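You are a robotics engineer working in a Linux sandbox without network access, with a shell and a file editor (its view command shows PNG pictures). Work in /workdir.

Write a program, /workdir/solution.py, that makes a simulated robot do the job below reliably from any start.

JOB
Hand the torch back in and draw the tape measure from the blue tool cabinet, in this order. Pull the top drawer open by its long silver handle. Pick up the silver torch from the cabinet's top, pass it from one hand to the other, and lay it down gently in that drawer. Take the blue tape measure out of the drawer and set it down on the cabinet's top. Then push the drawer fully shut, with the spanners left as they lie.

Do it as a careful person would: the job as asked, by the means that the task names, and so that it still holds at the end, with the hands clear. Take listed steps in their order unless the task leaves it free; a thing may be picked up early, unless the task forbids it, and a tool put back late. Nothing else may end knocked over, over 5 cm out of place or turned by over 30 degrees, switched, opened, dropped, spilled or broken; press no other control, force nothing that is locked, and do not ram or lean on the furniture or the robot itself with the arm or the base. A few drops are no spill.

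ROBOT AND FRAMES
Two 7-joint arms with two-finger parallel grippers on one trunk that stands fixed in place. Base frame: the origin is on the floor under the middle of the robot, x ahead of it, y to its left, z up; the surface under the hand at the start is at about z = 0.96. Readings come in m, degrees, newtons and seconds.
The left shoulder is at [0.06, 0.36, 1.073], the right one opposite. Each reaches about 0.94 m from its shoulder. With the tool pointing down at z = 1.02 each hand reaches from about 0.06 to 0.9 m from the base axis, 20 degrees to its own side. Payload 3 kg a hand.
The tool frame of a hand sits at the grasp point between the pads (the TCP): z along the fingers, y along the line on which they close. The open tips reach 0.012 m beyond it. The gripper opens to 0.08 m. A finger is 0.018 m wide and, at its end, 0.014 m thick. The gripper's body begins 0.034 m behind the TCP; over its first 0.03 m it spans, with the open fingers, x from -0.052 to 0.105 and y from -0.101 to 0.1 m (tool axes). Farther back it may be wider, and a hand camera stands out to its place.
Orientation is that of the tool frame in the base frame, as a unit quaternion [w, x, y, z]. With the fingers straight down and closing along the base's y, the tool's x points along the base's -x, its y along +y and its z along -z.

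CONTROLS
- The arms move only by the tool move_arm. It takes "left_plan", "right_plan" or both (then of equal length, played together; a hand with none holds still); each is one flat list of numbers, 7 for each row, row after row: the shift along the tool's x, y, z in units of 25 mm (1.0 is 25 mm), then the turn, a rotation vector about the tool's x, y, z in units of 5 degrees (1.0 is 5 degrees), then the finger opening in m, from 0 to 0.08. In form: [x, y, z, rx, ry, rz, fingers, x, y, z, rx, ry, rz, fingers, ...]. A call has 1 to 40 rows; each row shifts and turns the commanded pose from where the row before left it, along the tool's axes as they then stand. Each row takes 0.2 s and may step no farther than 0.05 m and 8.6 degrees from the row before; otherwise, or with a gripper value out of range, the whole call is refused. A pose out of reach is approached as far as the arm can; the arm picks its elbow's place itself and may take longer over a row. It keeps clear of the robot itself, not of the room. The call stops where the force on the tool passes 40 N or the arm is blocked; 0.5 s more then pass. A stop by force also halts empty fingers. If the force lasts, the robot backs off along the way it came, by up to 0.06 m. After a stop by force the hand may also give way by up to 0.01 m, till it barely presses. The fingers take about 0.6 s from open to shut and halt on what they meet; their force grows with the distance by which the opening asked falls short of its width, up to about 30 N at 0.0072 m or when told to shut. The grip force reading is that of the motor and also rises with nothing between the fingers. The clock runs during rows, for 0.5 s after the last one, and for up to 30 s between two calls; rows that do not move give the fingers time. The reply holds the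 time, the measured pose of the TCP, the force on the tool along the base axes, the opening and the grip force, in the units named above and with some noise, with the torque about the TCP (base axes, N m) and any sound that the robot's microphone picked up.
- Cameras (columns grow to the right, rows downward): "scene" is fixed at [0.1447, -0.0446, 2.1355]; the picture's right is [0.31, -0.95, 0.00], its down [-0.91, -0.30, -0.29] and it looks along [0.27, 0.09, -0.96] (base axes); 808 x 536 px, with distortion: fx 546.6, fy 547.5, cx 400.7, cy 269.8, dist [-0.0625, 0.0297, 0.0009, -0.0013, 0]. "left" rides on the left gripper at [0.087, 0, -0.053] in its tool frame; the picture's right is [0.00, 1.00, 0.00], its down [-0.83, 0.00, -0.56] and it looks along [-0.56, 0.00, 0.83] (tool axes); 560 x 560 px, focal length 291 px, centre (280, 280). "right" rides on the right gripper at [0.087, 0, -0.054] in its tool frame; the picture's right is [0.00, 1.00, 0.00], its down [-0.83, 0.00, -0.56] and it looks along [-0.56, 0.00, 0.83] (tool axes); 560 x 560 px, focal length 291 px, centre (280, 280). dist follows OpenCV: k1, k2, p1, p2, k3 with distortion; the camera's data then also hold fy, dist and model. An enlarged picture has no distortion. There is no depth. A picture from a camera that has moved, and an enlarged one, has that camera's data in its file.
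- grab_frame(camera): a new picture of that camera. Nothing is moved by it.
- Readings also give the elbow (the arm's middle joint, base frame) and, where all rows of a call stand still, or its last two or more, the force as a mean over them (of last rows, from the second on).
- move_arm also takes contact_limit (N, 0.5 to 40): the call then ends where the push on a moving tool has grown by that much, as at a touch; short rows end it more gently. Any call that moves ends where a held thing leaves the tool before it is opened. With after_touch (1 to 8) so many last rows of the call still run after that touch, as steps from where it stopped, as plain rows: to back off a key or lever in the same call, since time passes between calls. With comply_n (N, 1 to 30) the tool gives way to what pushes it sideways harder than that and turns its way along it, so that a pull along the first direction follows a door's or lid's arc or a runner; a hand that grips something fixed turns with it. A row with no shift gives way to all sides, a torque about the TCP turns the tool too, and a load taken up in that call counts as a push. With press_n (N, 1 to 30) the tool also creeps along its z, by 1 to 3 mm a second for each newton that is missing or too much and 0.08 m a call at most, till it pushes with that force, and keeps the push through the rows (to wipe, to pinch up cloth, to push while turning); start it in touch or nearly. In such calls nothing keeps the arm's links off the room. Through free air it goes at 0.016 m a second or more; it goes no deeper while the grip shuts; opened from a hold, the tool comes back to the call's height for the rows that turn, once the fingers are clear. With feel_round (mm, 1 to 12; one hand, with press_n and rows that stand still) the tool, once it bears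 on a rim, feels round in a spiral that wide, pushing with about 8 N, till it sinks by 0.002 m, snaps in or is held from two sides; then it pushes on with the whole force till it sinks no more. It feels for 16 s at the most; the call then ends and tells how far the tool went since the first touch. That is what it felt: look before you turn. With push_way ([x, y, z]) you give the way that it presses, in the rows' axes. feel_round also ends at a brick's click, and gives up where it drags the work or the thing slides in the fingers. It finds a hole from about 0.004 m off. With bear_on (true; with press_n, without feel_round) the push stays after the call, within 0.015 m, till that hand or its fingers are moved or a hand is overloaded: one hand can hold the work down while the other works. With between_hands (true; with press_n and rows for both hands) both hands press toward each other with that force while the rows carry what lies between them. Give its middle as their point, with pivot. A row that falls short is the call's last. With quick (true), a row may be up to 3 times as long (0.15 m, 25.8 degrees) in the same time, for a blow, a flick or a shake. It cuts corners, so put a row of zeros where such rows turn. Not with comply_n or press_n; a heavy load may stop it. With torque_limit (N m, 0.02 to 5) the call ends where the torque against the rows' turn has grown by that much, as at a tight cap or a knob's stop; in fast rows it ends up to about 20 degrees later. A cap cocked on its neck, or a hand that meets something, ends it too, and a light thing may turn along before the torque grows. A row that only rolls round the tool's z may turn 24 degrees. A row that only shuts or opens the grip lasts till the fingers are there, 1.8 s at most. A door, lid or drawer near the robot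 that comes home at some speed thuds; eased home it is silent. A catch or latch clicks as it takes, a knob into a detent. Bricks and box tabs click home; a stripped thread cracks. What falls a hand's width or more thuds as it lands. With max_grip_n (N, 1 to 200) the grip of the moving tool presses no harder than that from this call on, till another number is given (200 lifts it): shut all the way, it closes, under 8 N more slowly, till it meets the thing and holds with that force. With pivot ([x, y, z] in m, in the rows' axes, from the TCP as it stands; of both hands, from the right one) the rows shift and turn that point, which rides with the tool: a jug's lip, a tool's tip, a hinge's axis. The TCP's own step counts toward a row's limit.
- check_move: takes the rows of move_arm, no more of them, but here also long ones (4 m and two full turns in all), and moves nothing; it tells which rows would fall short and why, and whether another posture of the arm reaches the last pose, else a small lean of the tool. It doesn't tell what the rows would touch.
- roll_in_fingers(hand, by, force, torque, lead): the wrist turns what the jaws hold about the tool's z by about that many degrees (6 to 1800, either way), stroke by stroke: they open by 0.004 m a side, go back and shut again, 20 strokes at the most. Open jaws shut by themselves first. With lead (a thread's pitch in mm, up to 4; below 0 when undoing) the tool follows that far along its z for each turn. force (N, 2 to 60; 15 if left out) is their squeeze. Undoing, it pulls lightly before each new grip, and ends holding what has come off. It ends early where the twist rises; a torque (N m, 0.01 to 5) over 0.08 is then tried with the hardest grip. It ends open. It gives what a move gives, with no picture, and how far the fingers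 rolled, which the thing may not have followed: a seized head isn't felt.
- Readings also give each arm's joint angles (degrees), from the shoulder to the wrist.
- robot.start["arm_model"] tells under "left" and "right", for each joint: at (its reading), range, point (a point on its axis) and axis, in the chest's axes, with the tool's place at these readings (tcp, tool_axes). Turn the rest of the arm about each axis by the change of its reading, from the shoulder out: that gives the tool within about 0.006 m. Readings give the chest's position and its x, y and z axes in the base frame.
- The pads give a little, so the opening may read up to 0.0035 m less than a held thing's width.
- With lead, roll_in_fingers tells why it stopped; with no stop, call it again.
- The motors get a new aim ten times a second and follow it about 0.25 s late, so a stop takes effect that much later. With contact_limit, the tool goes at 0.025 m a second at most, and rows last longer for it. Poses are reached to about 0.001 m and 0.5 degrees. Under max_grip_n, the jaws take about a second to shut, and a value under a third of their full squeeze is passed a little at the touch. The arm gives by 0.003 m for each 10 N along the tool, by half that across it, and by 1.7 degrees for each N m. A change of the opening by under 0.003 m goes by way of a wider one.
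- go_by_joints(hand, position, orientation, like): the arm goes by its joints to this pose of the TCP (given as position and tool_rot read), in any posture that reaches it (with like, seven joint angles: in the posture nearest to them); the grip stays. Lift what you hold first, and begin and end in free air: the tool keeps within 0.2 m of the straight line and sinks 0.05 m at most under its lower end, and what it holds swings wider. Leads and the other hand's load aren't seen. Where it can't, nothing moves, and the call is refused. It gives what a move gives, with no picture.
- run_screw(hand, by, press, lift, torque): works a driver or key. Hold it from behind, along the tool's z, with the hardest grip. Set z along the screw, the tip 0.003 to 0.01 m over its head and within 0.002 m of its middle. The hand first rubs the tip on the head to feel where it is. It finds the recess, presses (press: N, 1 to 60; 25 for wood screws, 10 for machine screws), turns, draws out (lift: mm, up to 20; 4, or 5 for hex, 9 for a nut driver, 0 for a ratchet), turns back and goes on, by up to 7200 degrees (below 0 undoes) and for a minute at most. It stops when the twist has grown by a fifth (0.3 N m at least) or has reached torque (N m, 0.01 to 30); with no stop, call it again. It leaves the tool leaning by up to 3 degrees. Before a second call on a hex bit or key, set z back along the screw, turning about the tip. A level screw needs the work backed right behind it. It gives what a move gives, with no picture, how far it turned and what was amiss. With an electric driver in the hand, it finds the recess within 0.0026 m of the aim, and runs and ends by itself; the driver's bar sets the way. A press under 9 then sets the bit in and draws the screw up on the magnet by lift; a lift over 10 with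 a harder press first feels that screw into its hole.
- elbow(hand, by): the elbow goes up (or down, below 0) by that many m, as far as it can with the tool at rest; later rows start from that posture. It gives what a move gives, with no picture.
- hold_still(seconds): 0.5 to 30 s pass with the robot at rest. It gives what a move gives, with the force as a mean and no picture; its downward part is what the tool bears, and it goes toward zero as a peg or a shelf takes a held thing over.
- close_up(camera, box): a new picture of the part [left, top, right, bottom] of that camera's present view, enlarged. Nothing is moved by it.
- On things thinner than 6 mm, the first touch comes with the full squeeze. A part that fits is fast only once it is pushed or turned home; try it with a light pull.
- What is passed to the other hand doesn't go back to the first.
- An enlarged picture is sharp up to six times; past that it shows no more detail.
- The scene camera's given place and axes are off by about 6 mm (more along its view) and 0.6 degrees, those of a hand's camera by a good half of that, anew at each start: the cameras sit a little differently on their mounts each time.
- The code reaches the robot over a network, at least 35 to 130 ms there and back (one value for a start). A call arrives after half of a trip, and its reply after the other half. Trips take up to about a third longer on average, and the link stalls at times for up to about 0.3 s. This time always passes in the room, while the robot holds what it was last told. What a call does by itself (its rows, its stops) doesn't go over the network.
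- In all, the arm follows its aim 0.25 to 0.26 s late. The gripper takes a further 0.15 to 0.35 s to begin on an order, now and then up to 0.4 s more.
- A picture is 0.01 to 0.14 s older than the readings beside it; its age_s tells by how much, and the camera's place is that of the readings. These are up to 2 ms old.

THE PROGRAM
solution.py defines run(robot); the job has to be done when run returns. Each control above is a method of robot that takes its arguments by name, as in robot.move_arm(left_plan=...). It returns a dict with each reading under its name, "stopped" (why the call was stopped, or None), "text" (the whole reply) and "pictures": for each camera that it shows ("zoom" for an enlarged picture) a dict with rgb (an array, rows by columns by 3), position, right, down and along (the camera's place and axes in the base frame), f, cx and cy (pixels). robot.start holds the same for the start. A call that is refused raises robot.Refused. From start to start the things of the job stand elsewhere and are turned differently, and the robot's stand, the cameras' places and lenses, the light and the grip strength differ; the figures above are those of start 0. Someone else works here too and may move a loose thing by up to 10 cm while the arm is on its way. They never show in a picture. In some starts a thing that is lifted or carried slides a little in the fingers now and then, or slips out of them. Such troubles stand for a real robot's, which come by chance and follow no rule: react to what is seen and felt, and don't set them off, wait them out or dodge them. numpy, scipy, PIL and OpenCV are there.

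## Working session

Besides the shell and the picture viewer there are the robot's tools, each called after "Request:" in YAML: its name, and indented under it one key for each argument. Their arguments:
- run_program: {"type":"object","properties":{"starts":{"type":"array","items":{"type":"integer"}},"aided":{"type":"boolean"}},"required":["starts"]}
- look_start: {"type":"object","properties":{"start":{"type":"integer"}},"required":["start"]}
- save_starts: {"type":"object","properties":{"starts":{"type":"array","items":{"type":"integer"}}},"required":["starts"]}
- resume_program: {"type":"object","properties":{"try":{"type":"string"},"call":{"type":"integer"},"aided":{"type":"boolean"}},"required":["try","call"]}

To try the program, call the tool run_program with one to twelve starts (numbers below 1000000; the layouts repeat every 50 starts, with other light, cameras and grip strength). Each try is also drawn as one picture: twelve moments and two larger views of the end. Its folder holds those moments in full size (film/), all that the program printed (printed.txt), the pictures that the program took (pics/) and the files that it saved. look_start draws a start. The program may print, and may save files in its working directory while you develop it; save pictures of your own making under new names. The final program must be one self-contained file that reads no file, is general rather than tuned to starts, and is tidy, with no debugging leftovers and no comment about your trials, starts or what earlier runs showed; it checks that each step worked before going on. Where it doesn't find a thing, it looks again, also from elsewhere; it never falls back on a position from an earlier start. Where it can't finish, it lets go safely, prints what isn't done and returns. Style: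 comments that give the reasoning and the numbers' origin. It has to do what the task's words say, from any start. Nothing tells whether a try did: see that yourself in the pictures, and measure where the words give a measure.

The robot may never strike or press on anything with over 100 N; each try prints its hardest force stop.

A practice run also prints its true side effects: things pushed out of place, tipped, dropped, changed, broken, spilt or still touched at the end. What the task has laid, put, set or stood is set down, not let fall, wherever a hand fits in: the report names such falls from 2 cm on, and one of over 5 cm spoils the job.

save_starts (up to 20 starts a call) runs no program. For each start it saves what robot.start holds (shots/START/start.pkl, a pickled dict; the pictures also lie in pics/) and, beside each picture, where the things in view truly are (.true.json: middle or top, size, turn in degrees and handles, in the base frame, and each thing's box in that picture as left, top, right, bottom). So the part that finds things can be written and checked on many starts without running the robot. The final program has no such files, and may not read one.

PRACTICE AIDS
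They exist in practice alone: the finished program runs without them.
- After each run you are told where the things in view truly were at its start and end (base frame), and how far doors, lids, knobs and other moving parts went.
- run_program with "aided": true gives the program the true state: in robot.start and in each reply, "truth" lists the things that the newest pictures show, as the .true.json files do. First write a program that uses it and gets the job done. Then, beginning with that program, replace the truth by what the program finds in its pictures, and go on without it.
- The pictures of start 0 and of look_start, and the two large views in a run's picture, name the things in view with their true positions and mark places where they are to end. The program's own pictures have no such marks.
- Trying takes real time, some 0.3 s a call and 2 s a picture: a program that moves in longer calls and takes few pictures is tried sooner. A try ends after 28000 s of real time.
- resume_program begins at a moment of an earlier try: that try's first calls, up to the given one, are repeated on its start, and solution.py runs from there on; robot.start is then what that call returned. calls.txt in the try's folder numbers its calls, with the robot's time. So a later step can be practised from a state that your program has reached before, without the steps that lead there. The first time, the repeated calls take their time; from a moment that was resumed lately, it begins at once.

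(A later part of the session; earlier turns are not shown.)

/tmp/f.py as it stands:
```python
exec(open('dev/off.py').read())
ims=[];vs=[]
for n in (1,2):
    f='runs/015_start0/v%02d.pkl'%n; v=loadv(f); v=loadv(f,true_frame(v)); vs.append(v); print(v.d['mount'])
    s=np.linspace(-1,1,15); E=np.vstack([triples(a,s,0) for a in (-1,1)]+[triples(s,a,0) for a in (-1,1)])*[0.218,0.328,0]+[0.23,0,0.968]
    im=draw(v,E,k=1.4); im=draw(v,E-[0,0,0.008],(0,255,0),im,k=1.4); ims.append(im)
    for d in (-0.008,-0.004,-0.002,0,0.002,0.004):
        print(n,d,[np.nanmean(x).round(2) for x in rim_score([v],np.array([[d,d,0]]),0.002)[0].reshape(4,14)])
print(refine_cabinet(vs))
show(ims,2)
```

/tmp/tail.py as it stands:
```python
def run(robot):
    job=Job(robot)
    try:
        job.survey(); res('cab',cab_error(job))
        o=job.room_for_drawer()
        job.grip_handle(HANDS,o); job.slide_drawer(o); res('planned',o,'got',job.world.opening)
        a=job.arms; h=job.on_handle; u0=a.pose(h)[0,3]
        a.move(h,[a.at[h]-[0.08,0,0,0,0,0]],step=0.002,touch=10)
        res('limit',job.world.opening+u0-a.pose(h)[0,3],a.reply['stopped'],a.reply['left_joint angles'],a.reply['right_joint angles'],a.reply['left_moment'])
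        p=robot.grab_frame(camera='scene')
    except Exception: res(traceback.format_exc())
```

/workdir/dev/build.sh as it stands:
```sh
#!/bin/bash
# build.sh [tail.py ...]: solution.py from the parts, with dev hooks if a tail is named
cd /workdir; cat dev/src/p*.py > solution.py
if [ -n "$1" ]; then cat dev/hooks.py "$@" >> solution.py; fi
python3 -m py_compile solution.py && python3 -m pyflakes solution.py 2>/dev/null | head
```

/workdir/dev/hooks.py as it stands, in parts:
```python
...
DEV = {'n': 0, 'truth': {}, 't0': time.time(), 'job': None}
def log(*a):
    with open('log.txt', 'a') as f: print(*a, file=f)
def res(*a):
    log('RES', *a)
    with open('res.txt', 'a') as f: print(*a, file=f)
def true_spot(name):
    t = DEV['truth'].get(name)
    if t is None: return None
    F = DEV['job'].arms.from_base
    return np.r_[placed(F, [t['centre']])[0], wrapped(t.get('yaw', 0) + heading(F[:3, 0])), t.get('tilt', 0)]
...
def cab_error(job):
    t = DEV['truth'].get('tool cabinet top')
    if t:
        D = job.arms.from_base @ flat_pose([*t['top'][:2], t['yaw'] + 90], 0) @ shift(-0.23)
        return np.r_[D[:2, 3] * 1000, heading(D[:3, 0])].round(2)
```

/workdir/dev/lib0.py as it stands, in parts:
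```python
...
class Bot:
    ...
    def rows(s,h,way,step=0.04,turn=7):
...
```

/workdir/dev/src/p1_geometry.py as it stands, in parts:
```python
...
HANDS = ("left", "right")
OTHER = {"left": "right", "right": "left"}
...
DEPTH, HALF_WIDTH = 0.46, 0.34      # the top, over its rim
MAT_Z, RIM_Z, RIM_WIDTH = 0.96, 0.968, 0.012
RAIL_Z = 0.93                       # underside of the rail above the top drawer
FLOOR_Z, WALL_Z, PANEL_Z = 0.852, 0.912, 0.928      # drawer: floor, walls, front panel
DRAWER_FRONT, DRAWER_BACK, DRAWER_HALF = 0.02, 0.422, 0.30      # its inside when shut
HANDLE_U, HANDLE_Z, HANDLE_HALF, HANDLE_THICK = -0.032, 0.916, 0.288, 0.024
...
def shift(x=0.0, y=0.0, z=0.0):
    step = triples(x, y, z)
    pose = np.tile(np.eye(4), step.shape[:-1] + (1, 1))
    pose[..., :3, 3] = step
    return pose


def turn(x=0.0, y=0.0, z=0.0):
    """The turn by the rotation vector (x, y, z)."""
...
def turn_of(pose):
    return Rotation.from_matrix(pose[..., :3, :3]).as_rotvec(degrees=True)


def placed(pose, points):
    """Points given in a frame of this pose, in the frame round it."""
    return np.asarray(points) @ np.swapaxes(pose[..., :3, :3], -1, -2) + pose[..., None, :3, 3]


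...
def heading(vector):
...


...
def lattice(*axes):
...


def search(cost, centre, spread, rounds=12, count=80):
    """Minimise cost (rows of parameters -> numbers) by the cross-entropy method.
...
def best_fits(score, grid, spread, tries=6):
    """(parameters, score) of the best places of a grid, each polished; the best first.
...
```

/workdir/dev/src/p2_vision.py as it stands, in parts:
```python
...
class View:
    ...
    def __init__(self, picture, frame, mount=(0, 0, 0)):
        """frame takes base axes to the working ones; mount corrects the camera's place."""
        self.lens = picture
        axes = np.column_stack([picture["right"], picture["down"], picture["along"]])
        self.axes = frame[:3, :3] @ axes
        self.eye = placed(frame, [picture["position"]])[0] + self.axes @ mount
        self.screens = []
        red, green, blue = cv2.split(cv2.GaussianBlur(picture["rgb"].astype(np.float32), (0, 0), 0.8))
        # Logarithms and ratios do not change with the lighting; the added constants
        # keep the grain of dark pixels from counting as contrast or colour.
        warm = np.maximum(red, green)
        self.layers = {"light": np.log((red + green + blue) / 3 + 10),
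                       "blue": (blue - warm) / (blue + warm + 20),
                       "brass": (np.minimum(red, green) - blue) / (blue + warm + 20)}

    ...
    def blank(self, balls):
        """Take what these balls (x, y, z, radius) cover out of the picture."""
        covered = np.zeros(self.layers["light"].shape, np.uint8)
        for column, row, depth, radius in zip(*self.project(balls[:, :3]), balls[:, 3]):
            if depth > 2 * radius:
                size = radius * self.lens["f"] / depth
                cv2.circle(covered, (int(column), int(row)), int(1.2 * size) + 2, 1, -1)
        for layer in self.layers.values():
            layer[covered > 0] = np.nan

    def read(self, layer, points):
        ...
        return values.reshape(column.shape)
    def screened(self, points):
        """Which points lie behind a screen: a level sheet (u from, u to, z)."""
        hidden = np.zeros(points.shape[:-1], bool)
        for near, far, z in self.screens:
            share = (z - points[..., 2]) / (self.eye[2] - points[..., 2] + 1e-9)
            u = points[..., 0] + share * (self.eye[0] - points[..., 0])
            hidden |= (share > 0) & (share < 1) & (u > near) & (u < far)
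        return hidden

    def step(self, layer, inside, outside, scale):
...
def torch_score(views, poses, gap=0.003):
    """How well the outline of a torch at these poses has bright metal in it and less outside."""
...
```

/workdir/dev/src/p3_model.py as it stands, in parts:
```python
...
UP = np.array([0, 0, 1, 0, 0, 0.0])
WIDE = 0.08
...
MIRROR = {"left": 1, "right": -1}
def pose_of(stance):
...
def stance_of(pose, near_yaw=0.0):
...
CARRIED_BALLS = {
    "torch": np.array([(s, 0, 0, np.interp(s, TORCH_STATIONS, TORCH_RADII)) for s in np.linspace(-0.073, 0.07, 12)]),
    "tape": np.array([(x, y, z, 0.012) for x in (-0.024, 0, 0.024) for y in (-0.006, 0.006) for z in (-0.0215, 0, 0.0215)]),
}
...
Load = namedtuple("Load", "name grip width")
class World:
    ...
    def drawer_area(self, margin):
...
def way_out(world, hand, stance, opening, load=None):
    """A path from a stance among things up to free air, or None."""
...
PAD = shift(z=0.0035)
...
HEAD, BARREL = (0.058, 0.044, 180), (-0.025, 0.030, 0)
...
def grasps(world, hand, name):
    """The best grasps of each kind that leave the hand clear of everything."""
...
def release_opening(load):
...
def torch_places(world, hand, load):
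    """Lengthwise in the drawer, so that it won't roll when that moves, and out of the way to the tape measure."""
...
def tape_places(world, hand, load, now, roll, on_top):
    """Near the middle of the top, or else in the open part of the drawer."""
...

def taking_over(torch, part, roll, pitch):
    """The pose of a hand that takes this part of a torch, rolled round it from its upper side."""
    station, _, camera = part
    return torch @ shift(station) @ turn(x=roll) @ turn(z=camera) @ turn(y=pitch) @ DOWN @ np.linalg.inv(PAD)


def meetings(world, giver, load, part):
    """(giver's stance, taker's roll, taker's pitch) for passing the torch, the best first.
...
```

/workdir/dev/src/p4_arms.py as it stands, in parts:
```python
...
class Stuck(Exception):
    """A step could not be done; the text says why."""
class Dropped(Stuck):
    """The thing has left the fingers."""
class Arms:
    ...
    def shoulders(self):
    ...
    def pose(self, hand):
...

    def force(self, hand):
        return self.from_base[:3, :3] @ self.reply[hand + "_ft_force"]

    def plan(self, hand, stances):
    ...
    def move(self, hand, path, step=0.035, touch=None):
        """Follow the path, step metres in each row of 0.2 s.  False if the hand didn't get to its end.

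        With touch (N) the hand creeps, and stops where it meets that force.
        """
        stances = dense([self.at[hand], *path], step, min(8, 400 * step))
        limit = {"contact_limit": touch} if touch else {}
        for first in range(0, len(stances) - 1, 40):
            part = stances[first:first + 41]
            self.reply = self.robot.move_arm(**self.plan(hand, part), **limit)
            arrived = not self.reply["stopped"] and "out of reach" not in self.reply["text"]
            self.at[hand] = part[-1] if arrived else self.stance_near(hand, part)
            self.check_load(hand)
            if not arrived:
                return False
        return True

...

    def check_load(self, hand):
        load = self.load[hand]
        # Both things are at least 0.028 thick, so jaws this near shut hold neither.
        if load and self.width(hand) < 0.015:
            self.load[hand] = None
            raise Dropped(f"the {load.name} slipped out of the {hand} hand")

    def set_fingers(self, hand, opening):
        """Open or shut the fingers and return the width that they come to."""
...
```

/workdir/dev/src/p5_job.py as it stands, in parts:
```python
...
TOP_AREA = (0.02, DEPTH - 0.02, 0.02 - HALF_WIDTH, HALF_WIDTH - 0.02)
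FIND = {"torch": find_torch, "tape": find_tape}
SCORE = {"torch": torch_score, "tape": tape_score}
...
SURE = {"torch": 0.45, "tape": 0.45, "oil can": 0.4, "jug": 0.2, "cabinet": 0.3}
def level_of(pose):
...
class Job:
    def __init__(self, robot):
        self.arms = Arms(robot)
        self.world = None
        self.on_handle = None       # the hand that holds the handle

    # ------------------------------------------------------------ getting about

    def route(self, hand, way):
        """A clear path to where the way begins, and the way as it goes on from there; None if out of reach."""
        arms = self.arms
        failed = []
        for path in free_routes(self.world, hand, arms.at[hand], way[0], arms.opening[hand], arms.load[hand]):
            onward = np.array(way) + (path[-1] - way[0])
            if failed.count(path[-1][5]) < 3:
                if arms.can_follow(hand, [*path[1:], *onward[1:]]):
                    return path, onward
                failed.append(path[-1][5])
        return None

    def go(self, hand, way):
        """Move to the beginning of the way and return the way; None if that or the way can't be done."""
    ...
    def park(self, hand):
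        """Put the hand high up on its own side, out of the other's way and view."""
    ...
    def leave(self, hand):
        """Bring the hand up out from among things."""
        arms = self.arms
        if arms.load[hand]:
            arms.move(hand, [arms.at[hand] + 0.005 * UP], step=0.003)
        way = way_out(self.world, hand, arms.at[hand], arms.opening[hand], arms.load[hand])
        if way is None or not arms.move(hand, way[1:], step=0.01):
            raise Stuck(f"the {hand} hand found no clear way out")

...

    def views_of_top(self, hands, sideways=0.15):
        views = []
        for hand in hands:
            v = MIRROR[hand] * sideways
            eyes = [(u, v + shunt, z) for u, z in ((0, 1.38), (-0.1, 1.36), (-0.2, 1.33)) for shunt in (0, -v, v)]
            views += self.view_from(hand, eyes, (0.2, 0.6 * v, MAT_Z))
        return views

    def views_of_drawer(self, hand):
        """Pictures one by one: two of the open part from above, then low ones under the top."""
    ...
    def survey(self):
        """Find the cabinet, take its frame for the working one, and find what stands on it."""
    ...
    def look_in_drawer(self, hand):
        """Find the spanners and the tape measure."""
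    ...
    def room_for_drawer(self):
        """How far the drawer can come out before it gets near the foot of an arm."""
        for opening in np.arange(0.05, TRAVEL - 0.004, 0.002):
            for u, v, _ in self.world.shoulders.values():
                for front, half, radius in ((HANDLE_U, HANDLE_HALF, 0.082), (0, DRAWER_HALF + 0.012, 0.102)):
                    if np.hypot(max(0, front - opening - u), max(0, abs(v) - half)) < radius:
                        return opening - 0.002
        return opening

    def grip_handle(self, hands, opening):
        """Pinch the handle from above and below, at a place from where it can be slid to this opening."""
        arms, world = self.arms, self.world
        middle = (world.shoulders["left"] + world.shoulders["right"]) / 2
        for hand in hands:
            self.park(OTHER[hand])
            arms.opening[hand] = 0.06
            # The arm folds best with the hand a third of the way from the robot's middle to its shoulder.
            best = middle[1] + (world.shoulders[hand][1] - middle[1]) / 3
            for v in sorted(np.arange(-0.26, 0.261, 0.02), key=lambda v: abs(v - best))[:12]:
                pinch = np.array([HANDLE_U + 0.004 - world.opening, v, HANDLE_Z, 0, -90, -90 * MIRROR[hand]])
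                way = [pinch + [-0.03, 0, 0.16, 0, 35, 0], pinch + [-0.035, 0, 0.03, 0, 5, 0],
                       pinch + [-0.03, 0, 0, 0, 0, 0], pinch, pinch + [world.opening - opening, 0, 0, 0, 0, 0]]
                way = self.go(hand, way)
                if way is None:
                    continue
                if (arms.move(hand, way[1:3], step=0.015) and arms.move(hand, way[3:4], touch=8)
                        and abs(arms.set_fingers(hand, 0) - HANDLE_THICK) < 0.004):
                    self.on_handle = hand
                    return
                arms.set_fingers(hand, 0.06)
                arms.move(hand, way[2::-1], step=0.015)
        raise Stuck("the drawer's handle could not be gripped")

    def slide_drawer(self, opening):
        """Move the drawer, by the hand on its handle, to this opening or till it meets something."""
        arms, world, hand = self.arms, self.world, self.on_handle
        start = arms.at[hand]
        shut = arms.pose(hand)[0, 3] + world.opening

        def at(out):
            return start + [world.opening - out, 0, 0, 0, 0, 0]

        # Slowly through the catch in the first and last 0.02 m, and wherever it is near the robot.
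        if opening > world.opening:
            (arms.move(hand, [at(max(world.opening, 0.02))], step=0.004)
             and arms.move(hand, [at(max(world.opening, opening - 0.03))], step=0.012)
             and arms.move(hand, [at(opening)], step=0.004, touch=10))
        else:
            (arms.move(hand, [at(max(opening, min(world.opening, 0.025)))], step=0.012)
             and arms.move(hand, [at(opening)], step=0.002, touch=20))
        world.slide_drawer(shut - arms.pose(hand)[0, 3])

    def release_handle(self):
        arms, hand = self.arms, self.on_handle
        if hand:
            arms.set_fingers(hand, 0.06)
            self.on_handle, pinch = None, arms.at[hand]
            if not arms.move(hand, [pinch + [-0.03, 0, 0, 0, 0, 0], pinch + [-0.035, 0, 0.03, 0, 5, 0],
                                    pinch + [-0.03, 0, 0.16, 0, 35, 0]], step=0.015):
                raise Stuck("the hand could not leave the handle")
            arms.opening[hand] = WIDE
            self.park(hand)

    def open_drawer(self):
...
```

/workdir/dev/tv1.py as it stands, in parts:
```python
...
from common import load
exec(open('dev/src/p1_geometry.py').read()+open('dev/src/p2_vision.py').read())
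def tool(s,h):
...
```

View /workdir/dev/sheet.png

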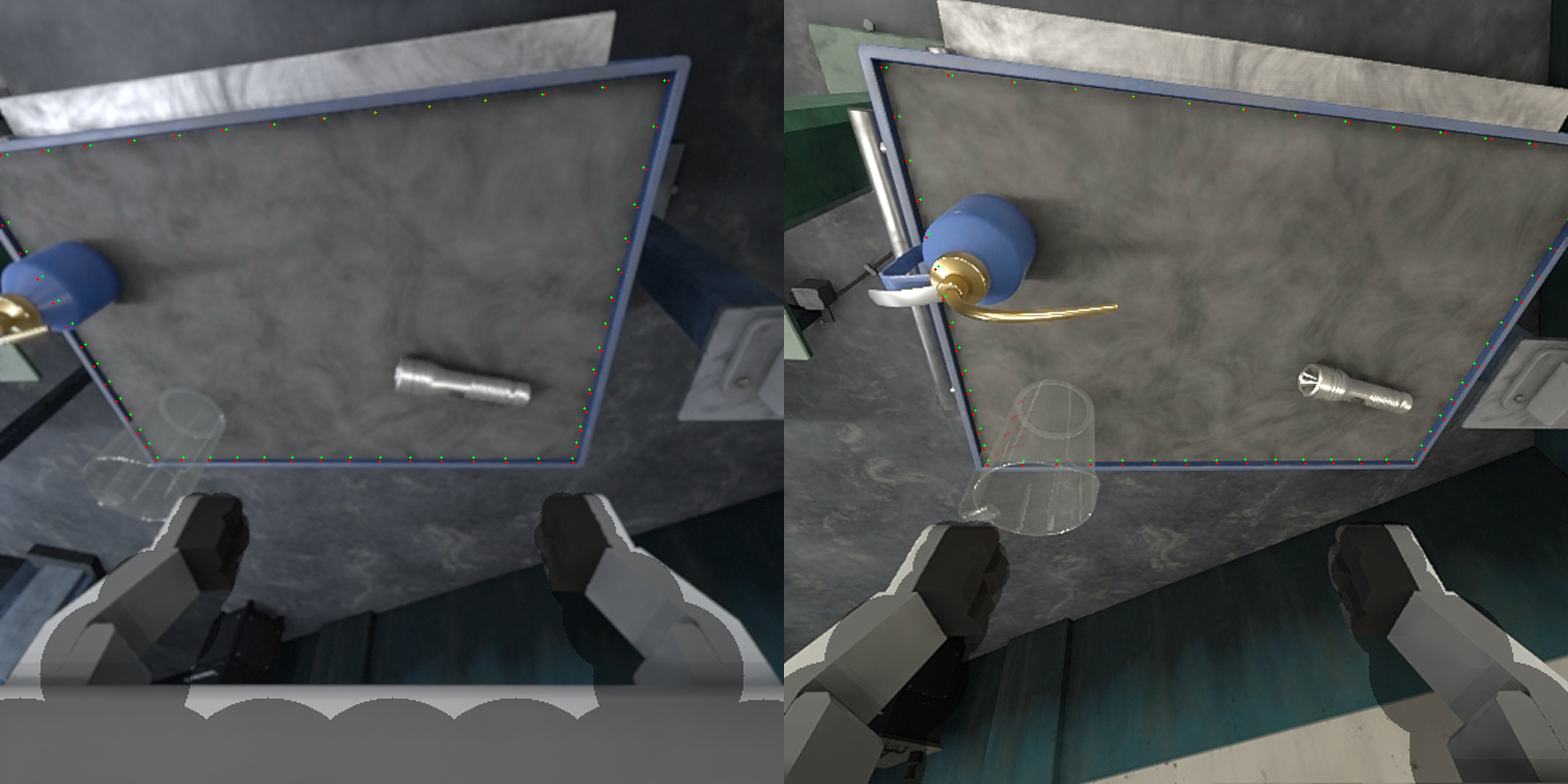

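```bash
cd /workdir; python3 - <<'E'
s=open('dev/src/p2_vision.py').read()
s=s.replace('''        """Which points lie behind a screen: a level sheet (u from, u to, z)."""''','''        """Which points in the drawer lie behind a screen: a level sheet (u from, u to, z)."""''')
s=s.replace("        return hidden\n","        return hidden & (points[..., 2] < RAIL_Z)\n")
s=s.replace('''                size = radius * self.lens["f"] / depth
                cv2.circle(covered, (int(column), int(row)), int(1.2 * size) + 2, 1, -1)''','''                size = 1.2 * (radius + 0.002) * self.lens["f"] / depth
                cv2.circle(covered, (int(column), int(row)), int(size), 1, -1)''')
open('dev/src/p2_vision.py','w').write(s)
s=open('dev/src/p1_geometry.py').read()
s=s.replace("0.96, 0.968, 0.012","0.96, 0.968, 0.01")
open('dev/src/p1_geometry.py','w').write(s)
s=open('dev/src/p5_job.py').read()
a=s.index("        start = arms.at[hand]\n        shut ="); b=s.index("    def release_handle")
s=s[:a]+'''        start, was = arms.at[hand], world.opening
        shut = arms.pose(hand)[0, 3] + was
        # Slowly through the catch in the first and last 0.02 m, and where it comes near the robot.
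        if opening > was:
            legs = (0.02, 0.004, None), (opening - 0.03, 0.008, None), (opening, 0.003, 10)
        else:
            legs = (max(opening, 0.025), 0.008, None), (opening, 0.002, 20)
        for out, step, touch in legs:
            # A folded arm can lag enough to be taken for blocked; that is no reason to stop.
            for attempt in range(1 if touch else 4):
                if (out - world.opening) * np.sign(opening - was) > 0.001:
                    arms.move(hand, [start + [was - out, 0, 0, 0, 0, 0]], step / (1 + attempt), touch or (20 if attempt else None))
                    world.slide_drawer(shut - arms.pose(hand)[0, 3])

'''+s[b:]
open('dev/src/p5_job.py','w').write(s)
E
sed -i 's/\*\[0.218,0.328,0\]/*[0.22,0.33,0]/' /tmp/f.py; python3 /tmp/f.py 2>&1 | grep -v -i warn | sed 's/np.float32//g'; dev/build.sh /tmp/tail.py
```

```text
[-0.     0.002 -0.01 ]
1 -0.008 [(-0.17), (0.12), (-0.18), (-0.02)]
1 -0.004 [(0.07), (0.34), (0.29), (0.18)]
1 -0.002 [(0.48), (0.45), (0.37), (0.59)]
1 0 [(0.65), (0.52), (0.31), (0.85)]
1 0.002 [(0.33), (0.52), (0.2), (0.86)]
1 0.004 [(0.06), (0.37), (0.1), (0.35)]
[ 0.002 -0.002  0.003]
2 -0.008 [(-0.28), (0.13), (-0.34), (0.57)]
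2 -0.004 [(-0.18), (0.36), (0.71), (0.8)]
2 -0.002 [(0.5), (0.48), (0.62), (0.73)]
2 0 [(0.84), (0.58), (0.36), (0.5)]
2 0.002 [(0.48), (0.6), (0.15), (0.17)]
2 0.004 [(0.07), (0.51), (0.08), (-0.12)]
(array([ 0.   , -0.002,  0.033]), np.float64(0.617896889740566))
```

Request:
run_program:
  starts: [0,2,8]

```text
start 0: the program ran to its end; ended at 45 s after 23 calls; force stops 0; side effects: cabinet drawer6 is still touched; picture: runs/016_start0/film.png
truly, at the start (base frame, m): top tool cabinet drawer middle [0.571, 0.01, 0.872], slid to 0.0 (shut 0.0, open 0.375); torch middle [0.739, 0.178, 0.982], turned -106.0 degrees; tool cabinet top top [0.67, 0.01, 0.96], turned -90.0 degrees; oil can middle [0.57, -0.23, 1.053], turned -80.0 degrees; measuring jug middle [0.8, -0.23, 1.032], turned -60.0 degrees
truly, at the end (base frame, m): top tool cabinet drawer middle [0.279, 0.01, 0.872], slid to 0.2921 (shut 0.0, open 0.375); torch middle [0.739, 0.178, 0.982], turned -106.0 degrees; top tool cabinet drawer inside top [0.369, 0.01, 0.852], turned -90.0 degrees; tool cabinet top top [0.67, 0.01, 0.96], turned -90.0 degrees; spanner middle [0.366, 0.177, 0.856], turned -3.0 degrees; spanner middle [0.377, 0.01, 0.856], turned 0.0 degrees; spanner middle [0.369, -0.157, 0.856], turned 0.0 degrees; polisher switch middle [0.465, -0.67, 0.933], turned to 0.0 degrees (shut 0.0, open 90.0)
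truly, parts that move: top tool cabinet drawer slides from 0 (shut) to 375 (open) mm: 0 at the start, 0 to 292.1 on the way, 292.1 at the end; polisher switch turns from 0 (shut) to 90 (open) degrees: 0 at the start, 0 to 0 on the way, 0 at the end; second tool cabinet drawer slides from 0 (shut) to 375 (open) mm: 0 at the start, 0 to 0 on the way, 0 at the end; third tool cabinet drawer slides from 0 (shut) to 375 (open) mm: 0 at the start, 0 to 0 on the way, 0 at the end; fourth tool cabinet drawer slides from 0 (shut) to 375 (open) mm: 0 at the start, 0 to 0 on the way, 0 at the end

start 2: the program ran to its end; ended at 47 s after 23 calls; force stops 0; side effects: cabinet drawer6 is still touched; picture: runs/016_start2/film.png
truly, at the start (base frame, m): top tool cabinet drawer middle [0.571, -0.04, 0.872], slid to 0.0 (shut 0.0, open 0.375); torch middle [0.692, 0.149, 0.982], turned 158.0 degrees; tool cabinet top top [0.67, -0.04, 0.96], turned -90.0 degrees; oil can middle [0.57, -0.19, 1.053], turned -80.0 degrees; measuring jug middle [0.8, -0.28, 1.032], turned -60.0 degrees
truly, at the end (base frame, m): top tool cabinet drawer middle [0.284, -0.04, 0.872], slid to 0.2875 (shut 0.0, open 0.375); torch middle [0.692, 0.149, 0.982], turned 158.0 degrees; top tool cabinet drawer inside top [0.374, -0.04, 0.852], turned -90.0 degrees; tape measure middle [0.414, 0.052, 0.886], turned -149.0 degrees; tool cabinet top top [0.67, -0.04, 0.96], turned -90.0 degrees; spanner middle [0.371, 0.127, 0.856], turned -3.0 degrees; spanner middle [0.381, -0.04, 0.856], turned 0.0 degrees; polisher switch middle [0.465, -0.72, 0.933], turned to 0.0 degrees (shut 0.0, open 90.0); spanner middle [0.374, -0.207, 0.856], turned 0.0 degrees
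truly, parts that move: top tool cabinet drawer slides from 0 (shut) to 375 (open) mm: 0 at the start, 0 to 287.5 on the way, 287.5 at the end; polisher switch turns from 0 (shut) to 90 (open) degrees: 0 at the start, 0 to 0 on the way, 0 at the end

start 8: the program ran to its end; ended at 51 s after 26 calls; force stops 0; side effects: cabinet drawer6 is still touched; picture: runs/016_start8/film.png
truly, at the start (base frame, m): top tool cabinet drawer middle [0.571, 0.06, 0.872], slid to -0.0 (shut 0.0, open 0.375); torch middle [0.764, 0.035, 0.982], turned -119.0 degrees; tool cabinet top top [0.67, 0.06, 0.96], turned -90.0 degrees; oil can middle [0.57, -0.178, 1.053], turned -80.0 degrees; measuring jug middle [0.8, -0.18, 1.032], turned -60.0 degrees
truly, at the end (base frame, m): top tool cabinet drawer middle [0.299, 0.06, 0.872], slid to 0.2717 (shut 0.0, open 0.375); torch middle [0.764, 0.035, 0.982], turned -119.0 degrees; top tool cabinet drawer inside top [0.389, 0.06, 0.852], turned -90.0 degrees; tape measure middle [0.449, -0.185, 0.886], turned 61.0 degrees; tool cabinet top top [0.67, 0.06, 0.96], turned -90.0 degrees; spanner middle [0.397, 0.06, 0.856], turned 0.0 degrees; spanner middle [0.387, 0.227, 0.856], turned -3.0 degrees; spanner middle [0.39, -0.107, 0.856], turned 0.0 degrees; polisher switch middle [0.465, -0.62, 0.933], turned to 0.0 degrees (shut 0.0, open 90.0)
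truly, parts that move: top tool cabinet drawer slides from 0 (shut) to 375 (open) mm: -0 at the start, -0 to 271.7 on the way, 271.7 at the end; polisher switch turns from 0 (shut) to 90 (open) degrees: 0 at the start, 0 to 0 on the way, 0 at the end
```

```bash
cd /workdir; for d in runs/016_*; do tail -n 9 $d/log.txt | cut -c1-330; done
```

```text
#16 t31 L n5 [-0.047  0.12   0.916] [  0. -90. -90.] w0.0240 F [3.5, 0.4, 0.2] q [  18   11   41  165 -122   93   81]    
#17 t32 L n1 [-0.047  0.12   0.916] [  0. -90. -90.] w0.0240 F [3.8, 1.0, 0.1] q [  18   11   41  165 -122   93   81] T20   
#18 t33 L n1 [-0.047  0.12   0.916] [  0. -90. -90.] w0.0240 F [3.0, 3.1, 0.8] q [  18   11   41  165 -122   93   81] T20   
#19 t34 L n1 [-0.047  0.12   0.916] [  0. -90. -90.] w0.0240 F [1.9, 1.9, -0.4] q [  18   11   41  165 -122   93   81] T20   
#20 t41 L n30 [-0.282  0.12   0.916] [  0. -90. -90.] w0.0240 F [3.1, 2.2, -2.3] q [ 71  11  43 165 -67 100  87]    
#21 t43 L n10 [-0.312  0.121  0.916] [  0. -90. -90.] w0.0240 F [3.5, 2.5, -0.8] q [ 74  13  46 163 -62 102  88] T10   
RES planned 0.2840000000000002 got 0.2837995825409866
#22 t45 L n40 [-0.32   0.121  0.916] [ -0. -90. -90.] w0.0240 F [0.6, 1.4, 0.0] q [ 75  14  46 162 -61 103  88] T10 stopped in row 8 (left hand): the force on the tool changed by as much as was asked; the commanded pose now lies on the row's line  
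RES limit 0.2922995769241441 stopped in row 8 (left hand): the force on the tool changed by as much as was asked; the commanded pose now lies on the row's line, as far along as the tool got [74.9, 13.9, 46.2, 162.0, -60.7, 102.8, 87.7] [-6.6, -33.8, -24.8, 113.7, -13.6, 97.2, -5.8] [-0.34, 0.13, -0.11]
#16 t32 L n5 [-0.046  0.16   0.916] [  0. -90. -90.] w0.0237 F [4.4, -1.3, 0.8] q [  22   11   37  164 -121   92   80]    
#17 t33 L n1 [-0.047  0.16   0.916] [  0. -90. -90.] w0.0237 F [4.7, -0.2, 0.7] q [  22   11   37  164 -121   92   80] T20   
#18 t34 L n1 [-0.047  0.16   0.916] [  0. -90. -90.] w0.0237 F [1.0, 1.8, 1.8] q [  23   11   37  164 -121   92   80] T20   
#19 t35 L n1 [-0.047  0.16   0.916] [  0. -90. -90.] w0.0237 F [0.6, 2.4, 1.4] q [  23   11   37  164 -121   92   80] T20   
#20 t41 L n28 [-0.27   0.16   0.916] [  0. -90. -90.] w0.0237 F [1.4, 0.3, 0.5] q [ 62  12  48 164 -71 101  86]    
#21 t44 L n11 [-0.299  0.16   0.916] [  0. -90. -90.] w0.0237 F [3.6, -0.2, -1.4] q [ 66  15  50 162 -66 104  87] T10   
RES planned 0.2700000000000002 got 0.2706996034956217
#22 t47 L n40 [-0.316  0.16   0.916] [  0. -90. -90.] w0.0237 F [0.5, 0.8, -0.1] q [ 68  17  51 161 -64 106  88] T10 stopped in row 11 (left hand): the force on the tool changed by as much as was asked; the commanded pose now lies on the row's lin  
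RES limit 0.2877995784486145 stopped in row 11 (left hand): the force on the tool changed by as much as was asked; the commanded pose now lies on the row's line, as far along as the tool got [67.5, 16.6, 51.2, 160.6, -63.6, 105.5, 88.0] [-13.1, -34.0, -25.4, 113.6, -14.0, 97.6, -5.1] [-0.44, 0.21, -0.11]
#19 t34 L n1 [-0.047  0.061  0.916] [ -0. -90. -90.] w0.0242 F [4.3, -1.3, -0.5] q [  21   11   38  164 -122   92   81] T20   
#20 t38 L n28 [-0.15   0.061  0.916] [ -0. -90. -90.] w0.0240 F [-2.7, 0.1, 3.1] q [ 39   9  44 169 -98  95  84]  stopped in row 15 (left hand): the arm was blocked (hand on something outside); the commanded pose is now the measured one  
#21 t44 L n29 [-0.261  0.061  0.916] [  0. -90. -90.] w0.0239 F [4.8, -0.6, -1.1] q [ 64  11  45 166 -72 100  86] T20   
#22 t45 L n1 [-0.261  0.061  0.916] [ -0. -90. -90.] w0.0239 F [0.3, 2.1, 0.7] q [ 64  11  45 166 -72 100  86] T20   
#23 t46 L n1 [-0.261  0.061  0.916] [  0. -90. -90.] w0.0239 F [2.1, 0.4, -0.1] q [ 64  11  45 166 -72 100  86] T20   
#24 t49 L n11 [-0.29   0.061  0.916] [  0. -90. -90.] w0.0239 F [4.3, -0.5, 3.5] q [ 67  13  48 164 -67 102  87] T10   
RES planned 0.2660000000000002 got 0.2614998571275472
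#25 t51 L n40 [-0.301  0.06   0.916] [ -0. -90. -90.] w0.0239 F [1.0, -0.9, -0.5] q [ 68  14  49 163 -65 103  88] T10 stopped in row 8 (left hand): the force on the tool changed by as much as was asked; the commanded pose now lies on the row's line  
RES limit 0.27259969516594784 stopped in row 8 (left hand): the force on the tool changed by as much as was asked; the commanded pose now lies on the row's line, as far along as the tool got [67.9, 14.4, 48.8, 162.7, -65.3, 103.3, 87.6] [-1.0, -33.0, -23.5, 113.5, -12.7, 97.3, -6.4] [0.39, 0.26, -0.03]
```

```bash
cd /workdir
python3 - <<'E'
s=open('dev/src/p4_arms.py').read()
s=s.replace('''    def force(self, hand):
        return self.from_base[:3, :3] @ self.reply[hand + "_ft_force"]
''','''    def outfit(self, hand):
        """How far apart the fingers are, and what they hold."""
        load = self.load[hand]
        return load.width if load else self.opening[hand], load
''')
s=s.replace("            self.check_load(hand)\n","            self.check_loads()\n")
s=s.replace('''    def check_load(self, hand):
        load = self.load[hand]
        # Both things are at least 0.028 thick, so jaws this near shut hold neither.
        if load and self.width(hand) < 0.015:
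            self.load[hand] = None
            raise Dropped(f"the {load.name} slipped out of the {hand} hand")
''','''    def check_loads(self):
        for hand, load in self.load.items():
            # Both things are at least 0.028 thick, so jaws this near shut hold neither.
            if load and self.width(hand) < 0.015:
                self.load[hand] = None
                raise Dropped(f"the {load.name} slipped out of the {hand} hand")
''')
open('dev/src/p4_arms.py','w').write(s)

s=open('dev/src/p5_job.py').read()
s=s.replace("arms.at[hand], way[0], arms.opening[hand], arms.load[hand]):","arms.at[hand], way[0], *arms.outfit(hand)):")
s=s.replace("arms.at[hand], arms.opening[hand], arms.load[hand])\n        if way is None","arms.at[hand], *arms.outfit(hand))\n        if way is None")
s=s.replace('''    def views_of_top(self, hands, sideways=0.15):
        views = []
        for hand in hands:
            v = MIRROR[hand] * sideways
''','''    def views_of_top(self, hands, sideways=0.15):
        """One picture from the left by the first hand, and one from the right by the second."""
        views = []
        for hand, v in zip(hands, (sideways, -sideways)):
''')
s=s.replace("((HANDLE_U, HANDLE_HALF, 0.082), (0, DRAWER_HALF + 0.012, 0.102))","((HANDLE_U, HANDLE_HALF, 0.084), (0, 0.32, 0.096))")
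s=s.replace("(world.shoulders[hand][1] - middle[1]) / 3","0.3 * (world.shoulders[hand][1] - middle[1])")
s=s.replace("for v in sorted(np.arange(-0.26, 0.261, 0.02), key=lambda v: abs(v - best))[:12]:","spots = [v for v in best + np.arange(-0.5, 0.5, 0.02) if abs(v) < HANDLE_HALF - 0.025]\n            for v in sorted(spots, key=lambda v: abs(v - best))[:12]:")
a=s.index("        for out, step, touch in legs:"); b=s.index("    def release_handle")
s=s[:a]+'''        for out, step, touch in legs:
            goal = [start + [was - out, 0, 0, 0, 0, 0]]
            # A tightly folded arm may be taken for blocked; it then goes on under a force limit.
            if not arms.move(hand, goal, step, touch) and not touch:
                arms.move(hand, goal, 0.004, 20)
        world.slide_drawer(shut - arms.pose(hand)[0, 3])

'''+s[b:]
s=s.rstrip('\n')+'''

    def shut_drawer(self):
        world = self.world
        for _ in range(3):
            self.grip_handle(HANDS, 0)
            # Aiming a little past shut brings it up against its stop.
            self.slide_drawer(-0.003)
            self.release_handle()
            if world.opening < 0.002:
                return
        raise Stuck(f"the drawer stays {world.opening:.3f} m open")

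    # ------------------------------------------------------------ picking up and setting down

    def look_for(self, name, hand):
        """Search the top and then the drawer for a thing that isn't where it was thought to be."""
        world = self.world
        world.things.pop(name, None)
        self.park(OTHER[hand])
        self.arms.opening[hand] = WIDE
        for sideways in (0.15, 0.24):
            views = self.views_of_top((hand, hand), sideways)
            if views and self.note(name, *FIND[name](views, TOP_AREA, MAT_Z)):
                return
            views = []
            for view in self.views_of_drawer(hand):
                views += view
                if view and self.note(name, *FIND[name](views, world.drawer_area(0.015), FLOOR_Z)):
                    return
        raise Stuck(f"the {name} was not found")

    def note(self, name, pose, quality):
        if quality > SURE[name]:
            self.world.things[name] = pose
        return quality > SURE[name]

    def look_again(self, hand, name):
        """Bring a thing's place up to date from where the hand is; it is forgotten if it has gone."""
        world = self.world
        pose = world.things[name]
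        views = [self.view(hand, near=pose[:3, 3], size=0.12 if name == "torch" else 0.07)]
        if np.isfinite(views[0].read("light", placed(pose, CARRIED_BALLS[name][:, :3]))).mean() < 0.6:
            return

        def nearby(rows):
            return shift(rows[..., 0], rows[..., 1]) @ shift(*pose[:3, 3]) @ turn(z=rows[..., 2]) @ shift(*-pose[:3, 3]) @ pose

        row, cost = search(lambda rows: -SCORE[name](views, nearby(rows)), [0, 0, 0], [0.003, 0.003, 3], count=48)
        if self.note(name, nearby(row), -cost) and np.hypot(*row[:2]) < 0.006 and abs(row[2]) < 8:
            return
        # Someone may have moved it by up to 0.1.
        del world.things[name]
        level = level_of(pose)
        whole = TOP_AREA if level == MAT_Z else world.drawer_area(0.015)
        area = np.clip(np.repeat(pose[:2, 3], 2) + [-0.12, 0.12, -0.12, 0.12], np.repeat(whole[::2], 2), np.repeat(whole[1::2], 2))
        self.note(name, *FIND[name]([self.view(hand), *views], area, level))

    def reach_for(self, name, hands):
        """Take one of the hands to the beginning of its way to the best grasp.  Returns both."""
        world, arms = self.world, self.arms
        for grasp in sorted((grasp for hand in hands for grasp in grasps(world, hand, name)), key=lambda grasp: grasp.cost):
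            way = way_out(world, grasp.hand, grasp.stance, grasp.opening)
            if way is not None:
                self.park(OTHER[grasp.hand])
                arms.opening[grasp.hand] = grasp.opening
                way = self.go(grasp.hand, way[::-1])
                if way is not None:
                    return grasp, way
        raise Stuck(f"no hand can get at the {name} where it lies")

    def close_in(self, grasp, way):
        """Go down the way, watching the thing, and shut the fingers on it.  Backs out if that fails."""
        world, arms, hand, name = self.world, self.arms, grasp.hand, grasp.load.name
        planned, done, correction = world.things[name], [], np.zeros(6)
        for stance in way[1:]:
            if not done or np.linalg.norm(arms.at[hand][:3] - done[-1][:3]) > 0.015:
                self.look_again(hand, name)
            if name not in world.things:
                break
            correction[:2] = (world.things[name] - planned)[:2, 3]
            turned = np.linalg.norm(turn_of(np.linalg.inv(planned) @ world.things[name]))
            if np.linalg.norm(correction) > 0.008 or turned > 8:
                break
            done.append(arms.at[hand])
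            if not arms.move(hand, [stance + correction], step=0.005, touch=6):
                del world.things[name]
                break
        else:
            width = arms.set_fingers(hand, 0)
            if abs(width - grasp.load.width) < 0.008 or not grasp.firm and width > 0.02:
                arms.load[hand] = grasp.load._replace(width=width)
                del world.things[name]
                return True
            arms.set_fingers(hand, grasp.opening)
            del world.things[name]
        arms.move(hand, done[::-1], step=0.01)
        return False

    def pick_up(self, name, hands):
        for _ in range(6):
            if name not in self.world.things:
                self.look_for(name, hands[0])
            grasp, way = self.reach_for(name, hands)
            if self.close_in(grasp, way):
                self.leave(grasp.hand)
                return grasp
        raise Stuck(f"the {name} could not be gripped")

    def torch_has_slid(self, hand, views):
        """Measure how the torch sits in the fingers now.  True if that is not as was thought."""
        load, tool = self.arms.load[hand], self.arms.pose(hand)

        def grips(rows):
            # Between flat pads it can shift two ways and turn about the line on which they close.
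            return PAD @ shift(rows[..., 0], 0, rows[..., 1]) @ turn(y=rows[..., 2]) @ np.linalg.inv(PAD) @ load.grip

        def score(rows):
            return torch_score(views, tool @ grips(rows), 0.002) - 0.02 * np.linalg.norm(rows / (0.01, 0.005, 10), axis=1)

        grid = lattice(np.arange(-0.03, 0.031, 0.003), np.arange(-0.009, 0.013, 0.003), np.arange(-48, 49, 4))
        row, quality = best_fits(score, grid, [0.002, 0.002, 2], tries=3)[0]
        if quality > 0.3:
            self.arms.load[hand] = load._replace(grip=grips(row))
        return quality > 0.3 and bool(np.any(np.abs(row) > (0.005, 0.004, 4)))

    def set_down(self, hand, find_places):
        """Set the load down at the best place that can be reached, and bring the hand up again."""
        world, arms = self.world, self.arms
        for _ in range(5):
            load = arms.load[hand]
            for stance, pose in find_places(load):
                way = way_out(world, hand, stance + 0.006 * UP, load.width, load)
                way = None if way is None else self.go(hand, way[::-1])
                if way is not None:
                    break
            else:
                continue
            if load.name == "torch" and self.torch_has_slid(hand, [self.view(hand)]):
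                continue
            # Down till the surface is felt.  An earlier touch counts if it has under 0.012 left to fall.
            if arms.move(hand, way[1:], step=0.005, touch=4):
                arms.move(hand, [way[-1] - 0.014 * UP], step=0.0015, touch=3)
            if np.linalg.norm(arms.at[hand][:3] - (way[-1] - 0.006 * UP)[:3]) > 0.012:
                self.leave(hand)
                continue
            arms.load[hand] = None
            arms.set_fingers(hand, release_opening(load))
            world.things[load.name] = pose
            self.leave(hand)
            arms.opening[hand] = WIDE
            self.look_again(hand, load.name)
            return
        raise Stuck(f"the {arms.load[hand].name} could not be set down")

    # ------------------------------------------------------------ the torch and the tape measure

    def pass_torch(self, giver):
        world, arms, taker = self.world, self.arms, OTHER[giver]
        for _ in range(4):
            self.park(taker)
            arms.opening[taker] = WIDE
            self.torch_has_slid(giver, [self.view(giver)])
            part = free_part(arms.load[giver])
            for stance, roll, pitch in meetings(world, giver, arms.load[giver], part):
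                if self.go(giver, [stance]) is None:
                    continue
                world.things["torch"] = arms.pose(giver) @ arms.load[giver].grip
                taking = taking_over(world.things["torch"], part, roll, pitch)
                try:
                    way = self.go(taker, stance_of(taking @ shift(z=np.array([-0.09, 0]))))
                finally:
                    del world.things["torch"]
                if way is not None:
                    break
            else:
                continue
            if self.torch_has_slid(giver, [self.view(taker), self.view(giver)]):
                continue
            torch = arms.pose(giver) @ arms.load[giver].grip
            taking = taking_over(torch, part, roll, pitch)
            if (arms.move(taker, [stance_of(taking, way[1][5])], step=0.005, touch=5)
                    and abs(arms.set_fingers(taker, 0) - part[1]) < 0.006):
                arms.load[giver] = None
                grip = np.linalg.inv(taking_over(np.eye(4), part, 0, pitch))
                arms.load[taker] = Load("torch", grip, part[1])
                arms.set_fingers(giver, WIDE)
                self.passed_to = taker
                arms.move(giver, [stance_of(pose_of(arms.at[giver]) @ shift(z=-0.09), arms.at[giver][5])], step=0.015)
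                self.park(giver)
                return
            arms.set_fingers(taker, WIDE)
            arms.move(taker, way[:1], step=0.015)
        raise Stuck("the torch could not be passed to the other hand")

    def after_drop(self, why):
        print(f"{why}; looking for it")
        for hand in HANDS:
            self.arms.opening[hand] = WIDE if self.arms.width(hand) > 0.015 else 0.02
            self.leave(hand)

    def hand_in_torch(self):
        world = self.world
        for _ in range(6):
            try:
                # Once it has been passed, only the hand that took it touches it again.
                hand = self.pick_up("torch", (self.passed_to,) if self.passed_to else HANDS).hand
                if not self.passed_to:
                    self.pass_torch(hand)
                self.set_down(self.passed_to, lambda load: torch_places(world, self.passed_to, load))
            except Dropped as why:
                self.after_drop(why)
                continue
            if "torch" not in world.things:
                self.look_for("torch", self.passed_to)
            if level_of(world.things["torch"]) == FLOOR_Z:
                return
        raise Stuck("the torch could not be laid in the drawer")

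    def draw_tape(self):
        world, arms = self.world, self.arms
        for _ in range(7):
            try:
                if "tape" not in world.things:
                    self.look_for("tape", "right")
                grasp = self.pick_up("tape", HANDS)
                hand = grasp.hand
                held = arms.pose(hand) @ grasp.load.grip
                roll = 90 * round(held[2, 1])
                # What could only be caught by its edge is first brought into the open, for a better grip.
                on_top = grasp.firm or grasp.stance[2] > RAIL_Z
                self.set_down(hand, lambda load: tape_places(world, hand, load, held, roll, on_top))
            except Dropped as why:
                self.after_drop(why)
                continue
            if "tape" not in world.things:
                self.look_for("tape", hand)
            if level_of(world.things["tape"]) == MAT_Z:
                return
        raise Stuck("the tape measure could not be set down on the top")


def run(robot):
    job = Job(robot)
    job.survey()
    job.open_drawer()
    job.look_in_drawer("right")
    job.hand_in_torch()
    job.draw_tape()
    job.shut_drawer()
'''
s=s.replace("        self.on_handle = None       # the hand that holds the handle\n","        self.on_handle = None       # the hand that holds the handle\n        self.passed_to = None       # the hand that has taken the torch over\n")
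open('dev/src/p5_job.py','w').write(s)
s=open('dev/src/p3_model.py').read()
s=s.replace('''def taking_over(''','''def free_part(load):
    """The part of a held torch that the other hand can take."""
    held_at = np.linalg.inv(load.grip)[0, 3]
    apart = HEAD[0] - BARREL[0]
    if held_at > 0.02:
        return (min(BARREL[0], held_at - apart), *BARREL[1:])
    return (np.clip(held_at + apart, HEAD[0], 0.072), *HEAD[1:])


def taking_over(''')
open('dev/src/p3_model.py','w').write(s)
E
cat >> dev/hooks.py <<'E'
def _trace(cls, name):
    f = getattr(cls, name)
    def g(self, *a, **k):
        log('>>', name, [x for x in a if isinstance(x, (str, tuple)) and len(str(x)) < 30], 'wall %.0f' % (time.time() - DEV['t0']))
        out = f(self, *a, **k)
        if name == 'reach_for': log('<< grasp', out[0].hand, 'cost %.2f' % out[0].cost, out[0].stance, 'open %.3f' % out[0].opening, 'w', out[0].load.width, 'firm', out[0].firm)
        if name == 'look_again':
            p = self.world.things.get(a[1]); log('<< now', None if p is None else np.r_[p[:3, 3], heading(p[:3, 0])], 'true', true_spot({'tape': 'tape measure'}.get(a[1], a[1])))
        if name == 'torch_has_slid':
            p = self.arms.pose(a[0]) @ self.arms.load[a[0]].grip; log('<< slid', out, np.r_[p[:3, 3], heading(p[:3, 0]), np.degrees(np.arcsin(p[2, 0]))], 'true', true_spot('torch'))
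        return out
    setattr(cls, name, g)
for _n in ('open_drawer', 'look_in_drawer', 'hand_in_torch', 'draw_tape', 'shut_drawer', 'look_for', 'reach_for', 'look_again', 'torch_has_slid', 'set_down', 'pass_torch', 'after_drop', 'leave'): _trace(Job, _n)
_note = Job.note
def _spy_note(self, name, pose, q):
    log('   note', name, 'q%.2f' % q); return _note(self, name, pose, q)
Job.note = _spy_note
E
cat > dev/tail.py <<'E'
_run = run
def run(robot):
    try: _run(robot); res('END')
    except Exception: res(traceback.format_exc()[-900:])
    res('cab', cab_error(DEV['job']), 'wall %.0f' % (time.time() - DEV['t0']))
E
dev/build.sh dev/tail.py
```

```text
(no output)
```

Request:
run_program:
  starts: [10]
  aided: true

```text
start 10: the program ran to its end; ended at 138 s after 74 calls; force stops 0; side effects: torch is still touched; picture: runs/017_start10/film.png
truly, at the start (base frame, m): top tool cabinet drawer middle [0.571, -0.04, 0.872], slid to 0.0 (shut 0.0, open 0.375); torch middle [0.669, 0.054, 0.982], turned -93.0 degrees; tool cabinet top top [0.67, -0.04, 0.96], turned -90.0 degrees; oil can middle [0.57, -0.285, 1.053], turned -80.0 degrees; measuring jug middle [0.8, -0.28, 1.032], turned -60.0 degrees
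truly, at the end (base frame, m): top tool cabinet drawer middle [0.305, -0.04, 0.872], slid to 0.2666 (shut 0.0, open 0.375); torch middle [0.633, 0.059, 1.039], turned 3.0 degrees; tape measure middle [0.256, -0.178, 0.886], turned 146.0 degrees; tool cabinet top top [0.67, -0.04, 0.96], turned -90.0 degrees; spanner middle [0.402, -0.04, 0.856], turned 0.0 degrees; measuring jug middle [0.8, -0.28, 1.032], turned -60.0 degrees; oil can middle [0.57, -0.285, 1.053], turned -80.0 degrees; spanner middle [0.395, -0.207, 0.856], turned 0.0 degrees
truly, parts that move: top tool cabinet drawer slides from 0 (shut) to 375 (open) mm: 0 at the start, 0 to 266.6 on the way, 266.6 at the end
```

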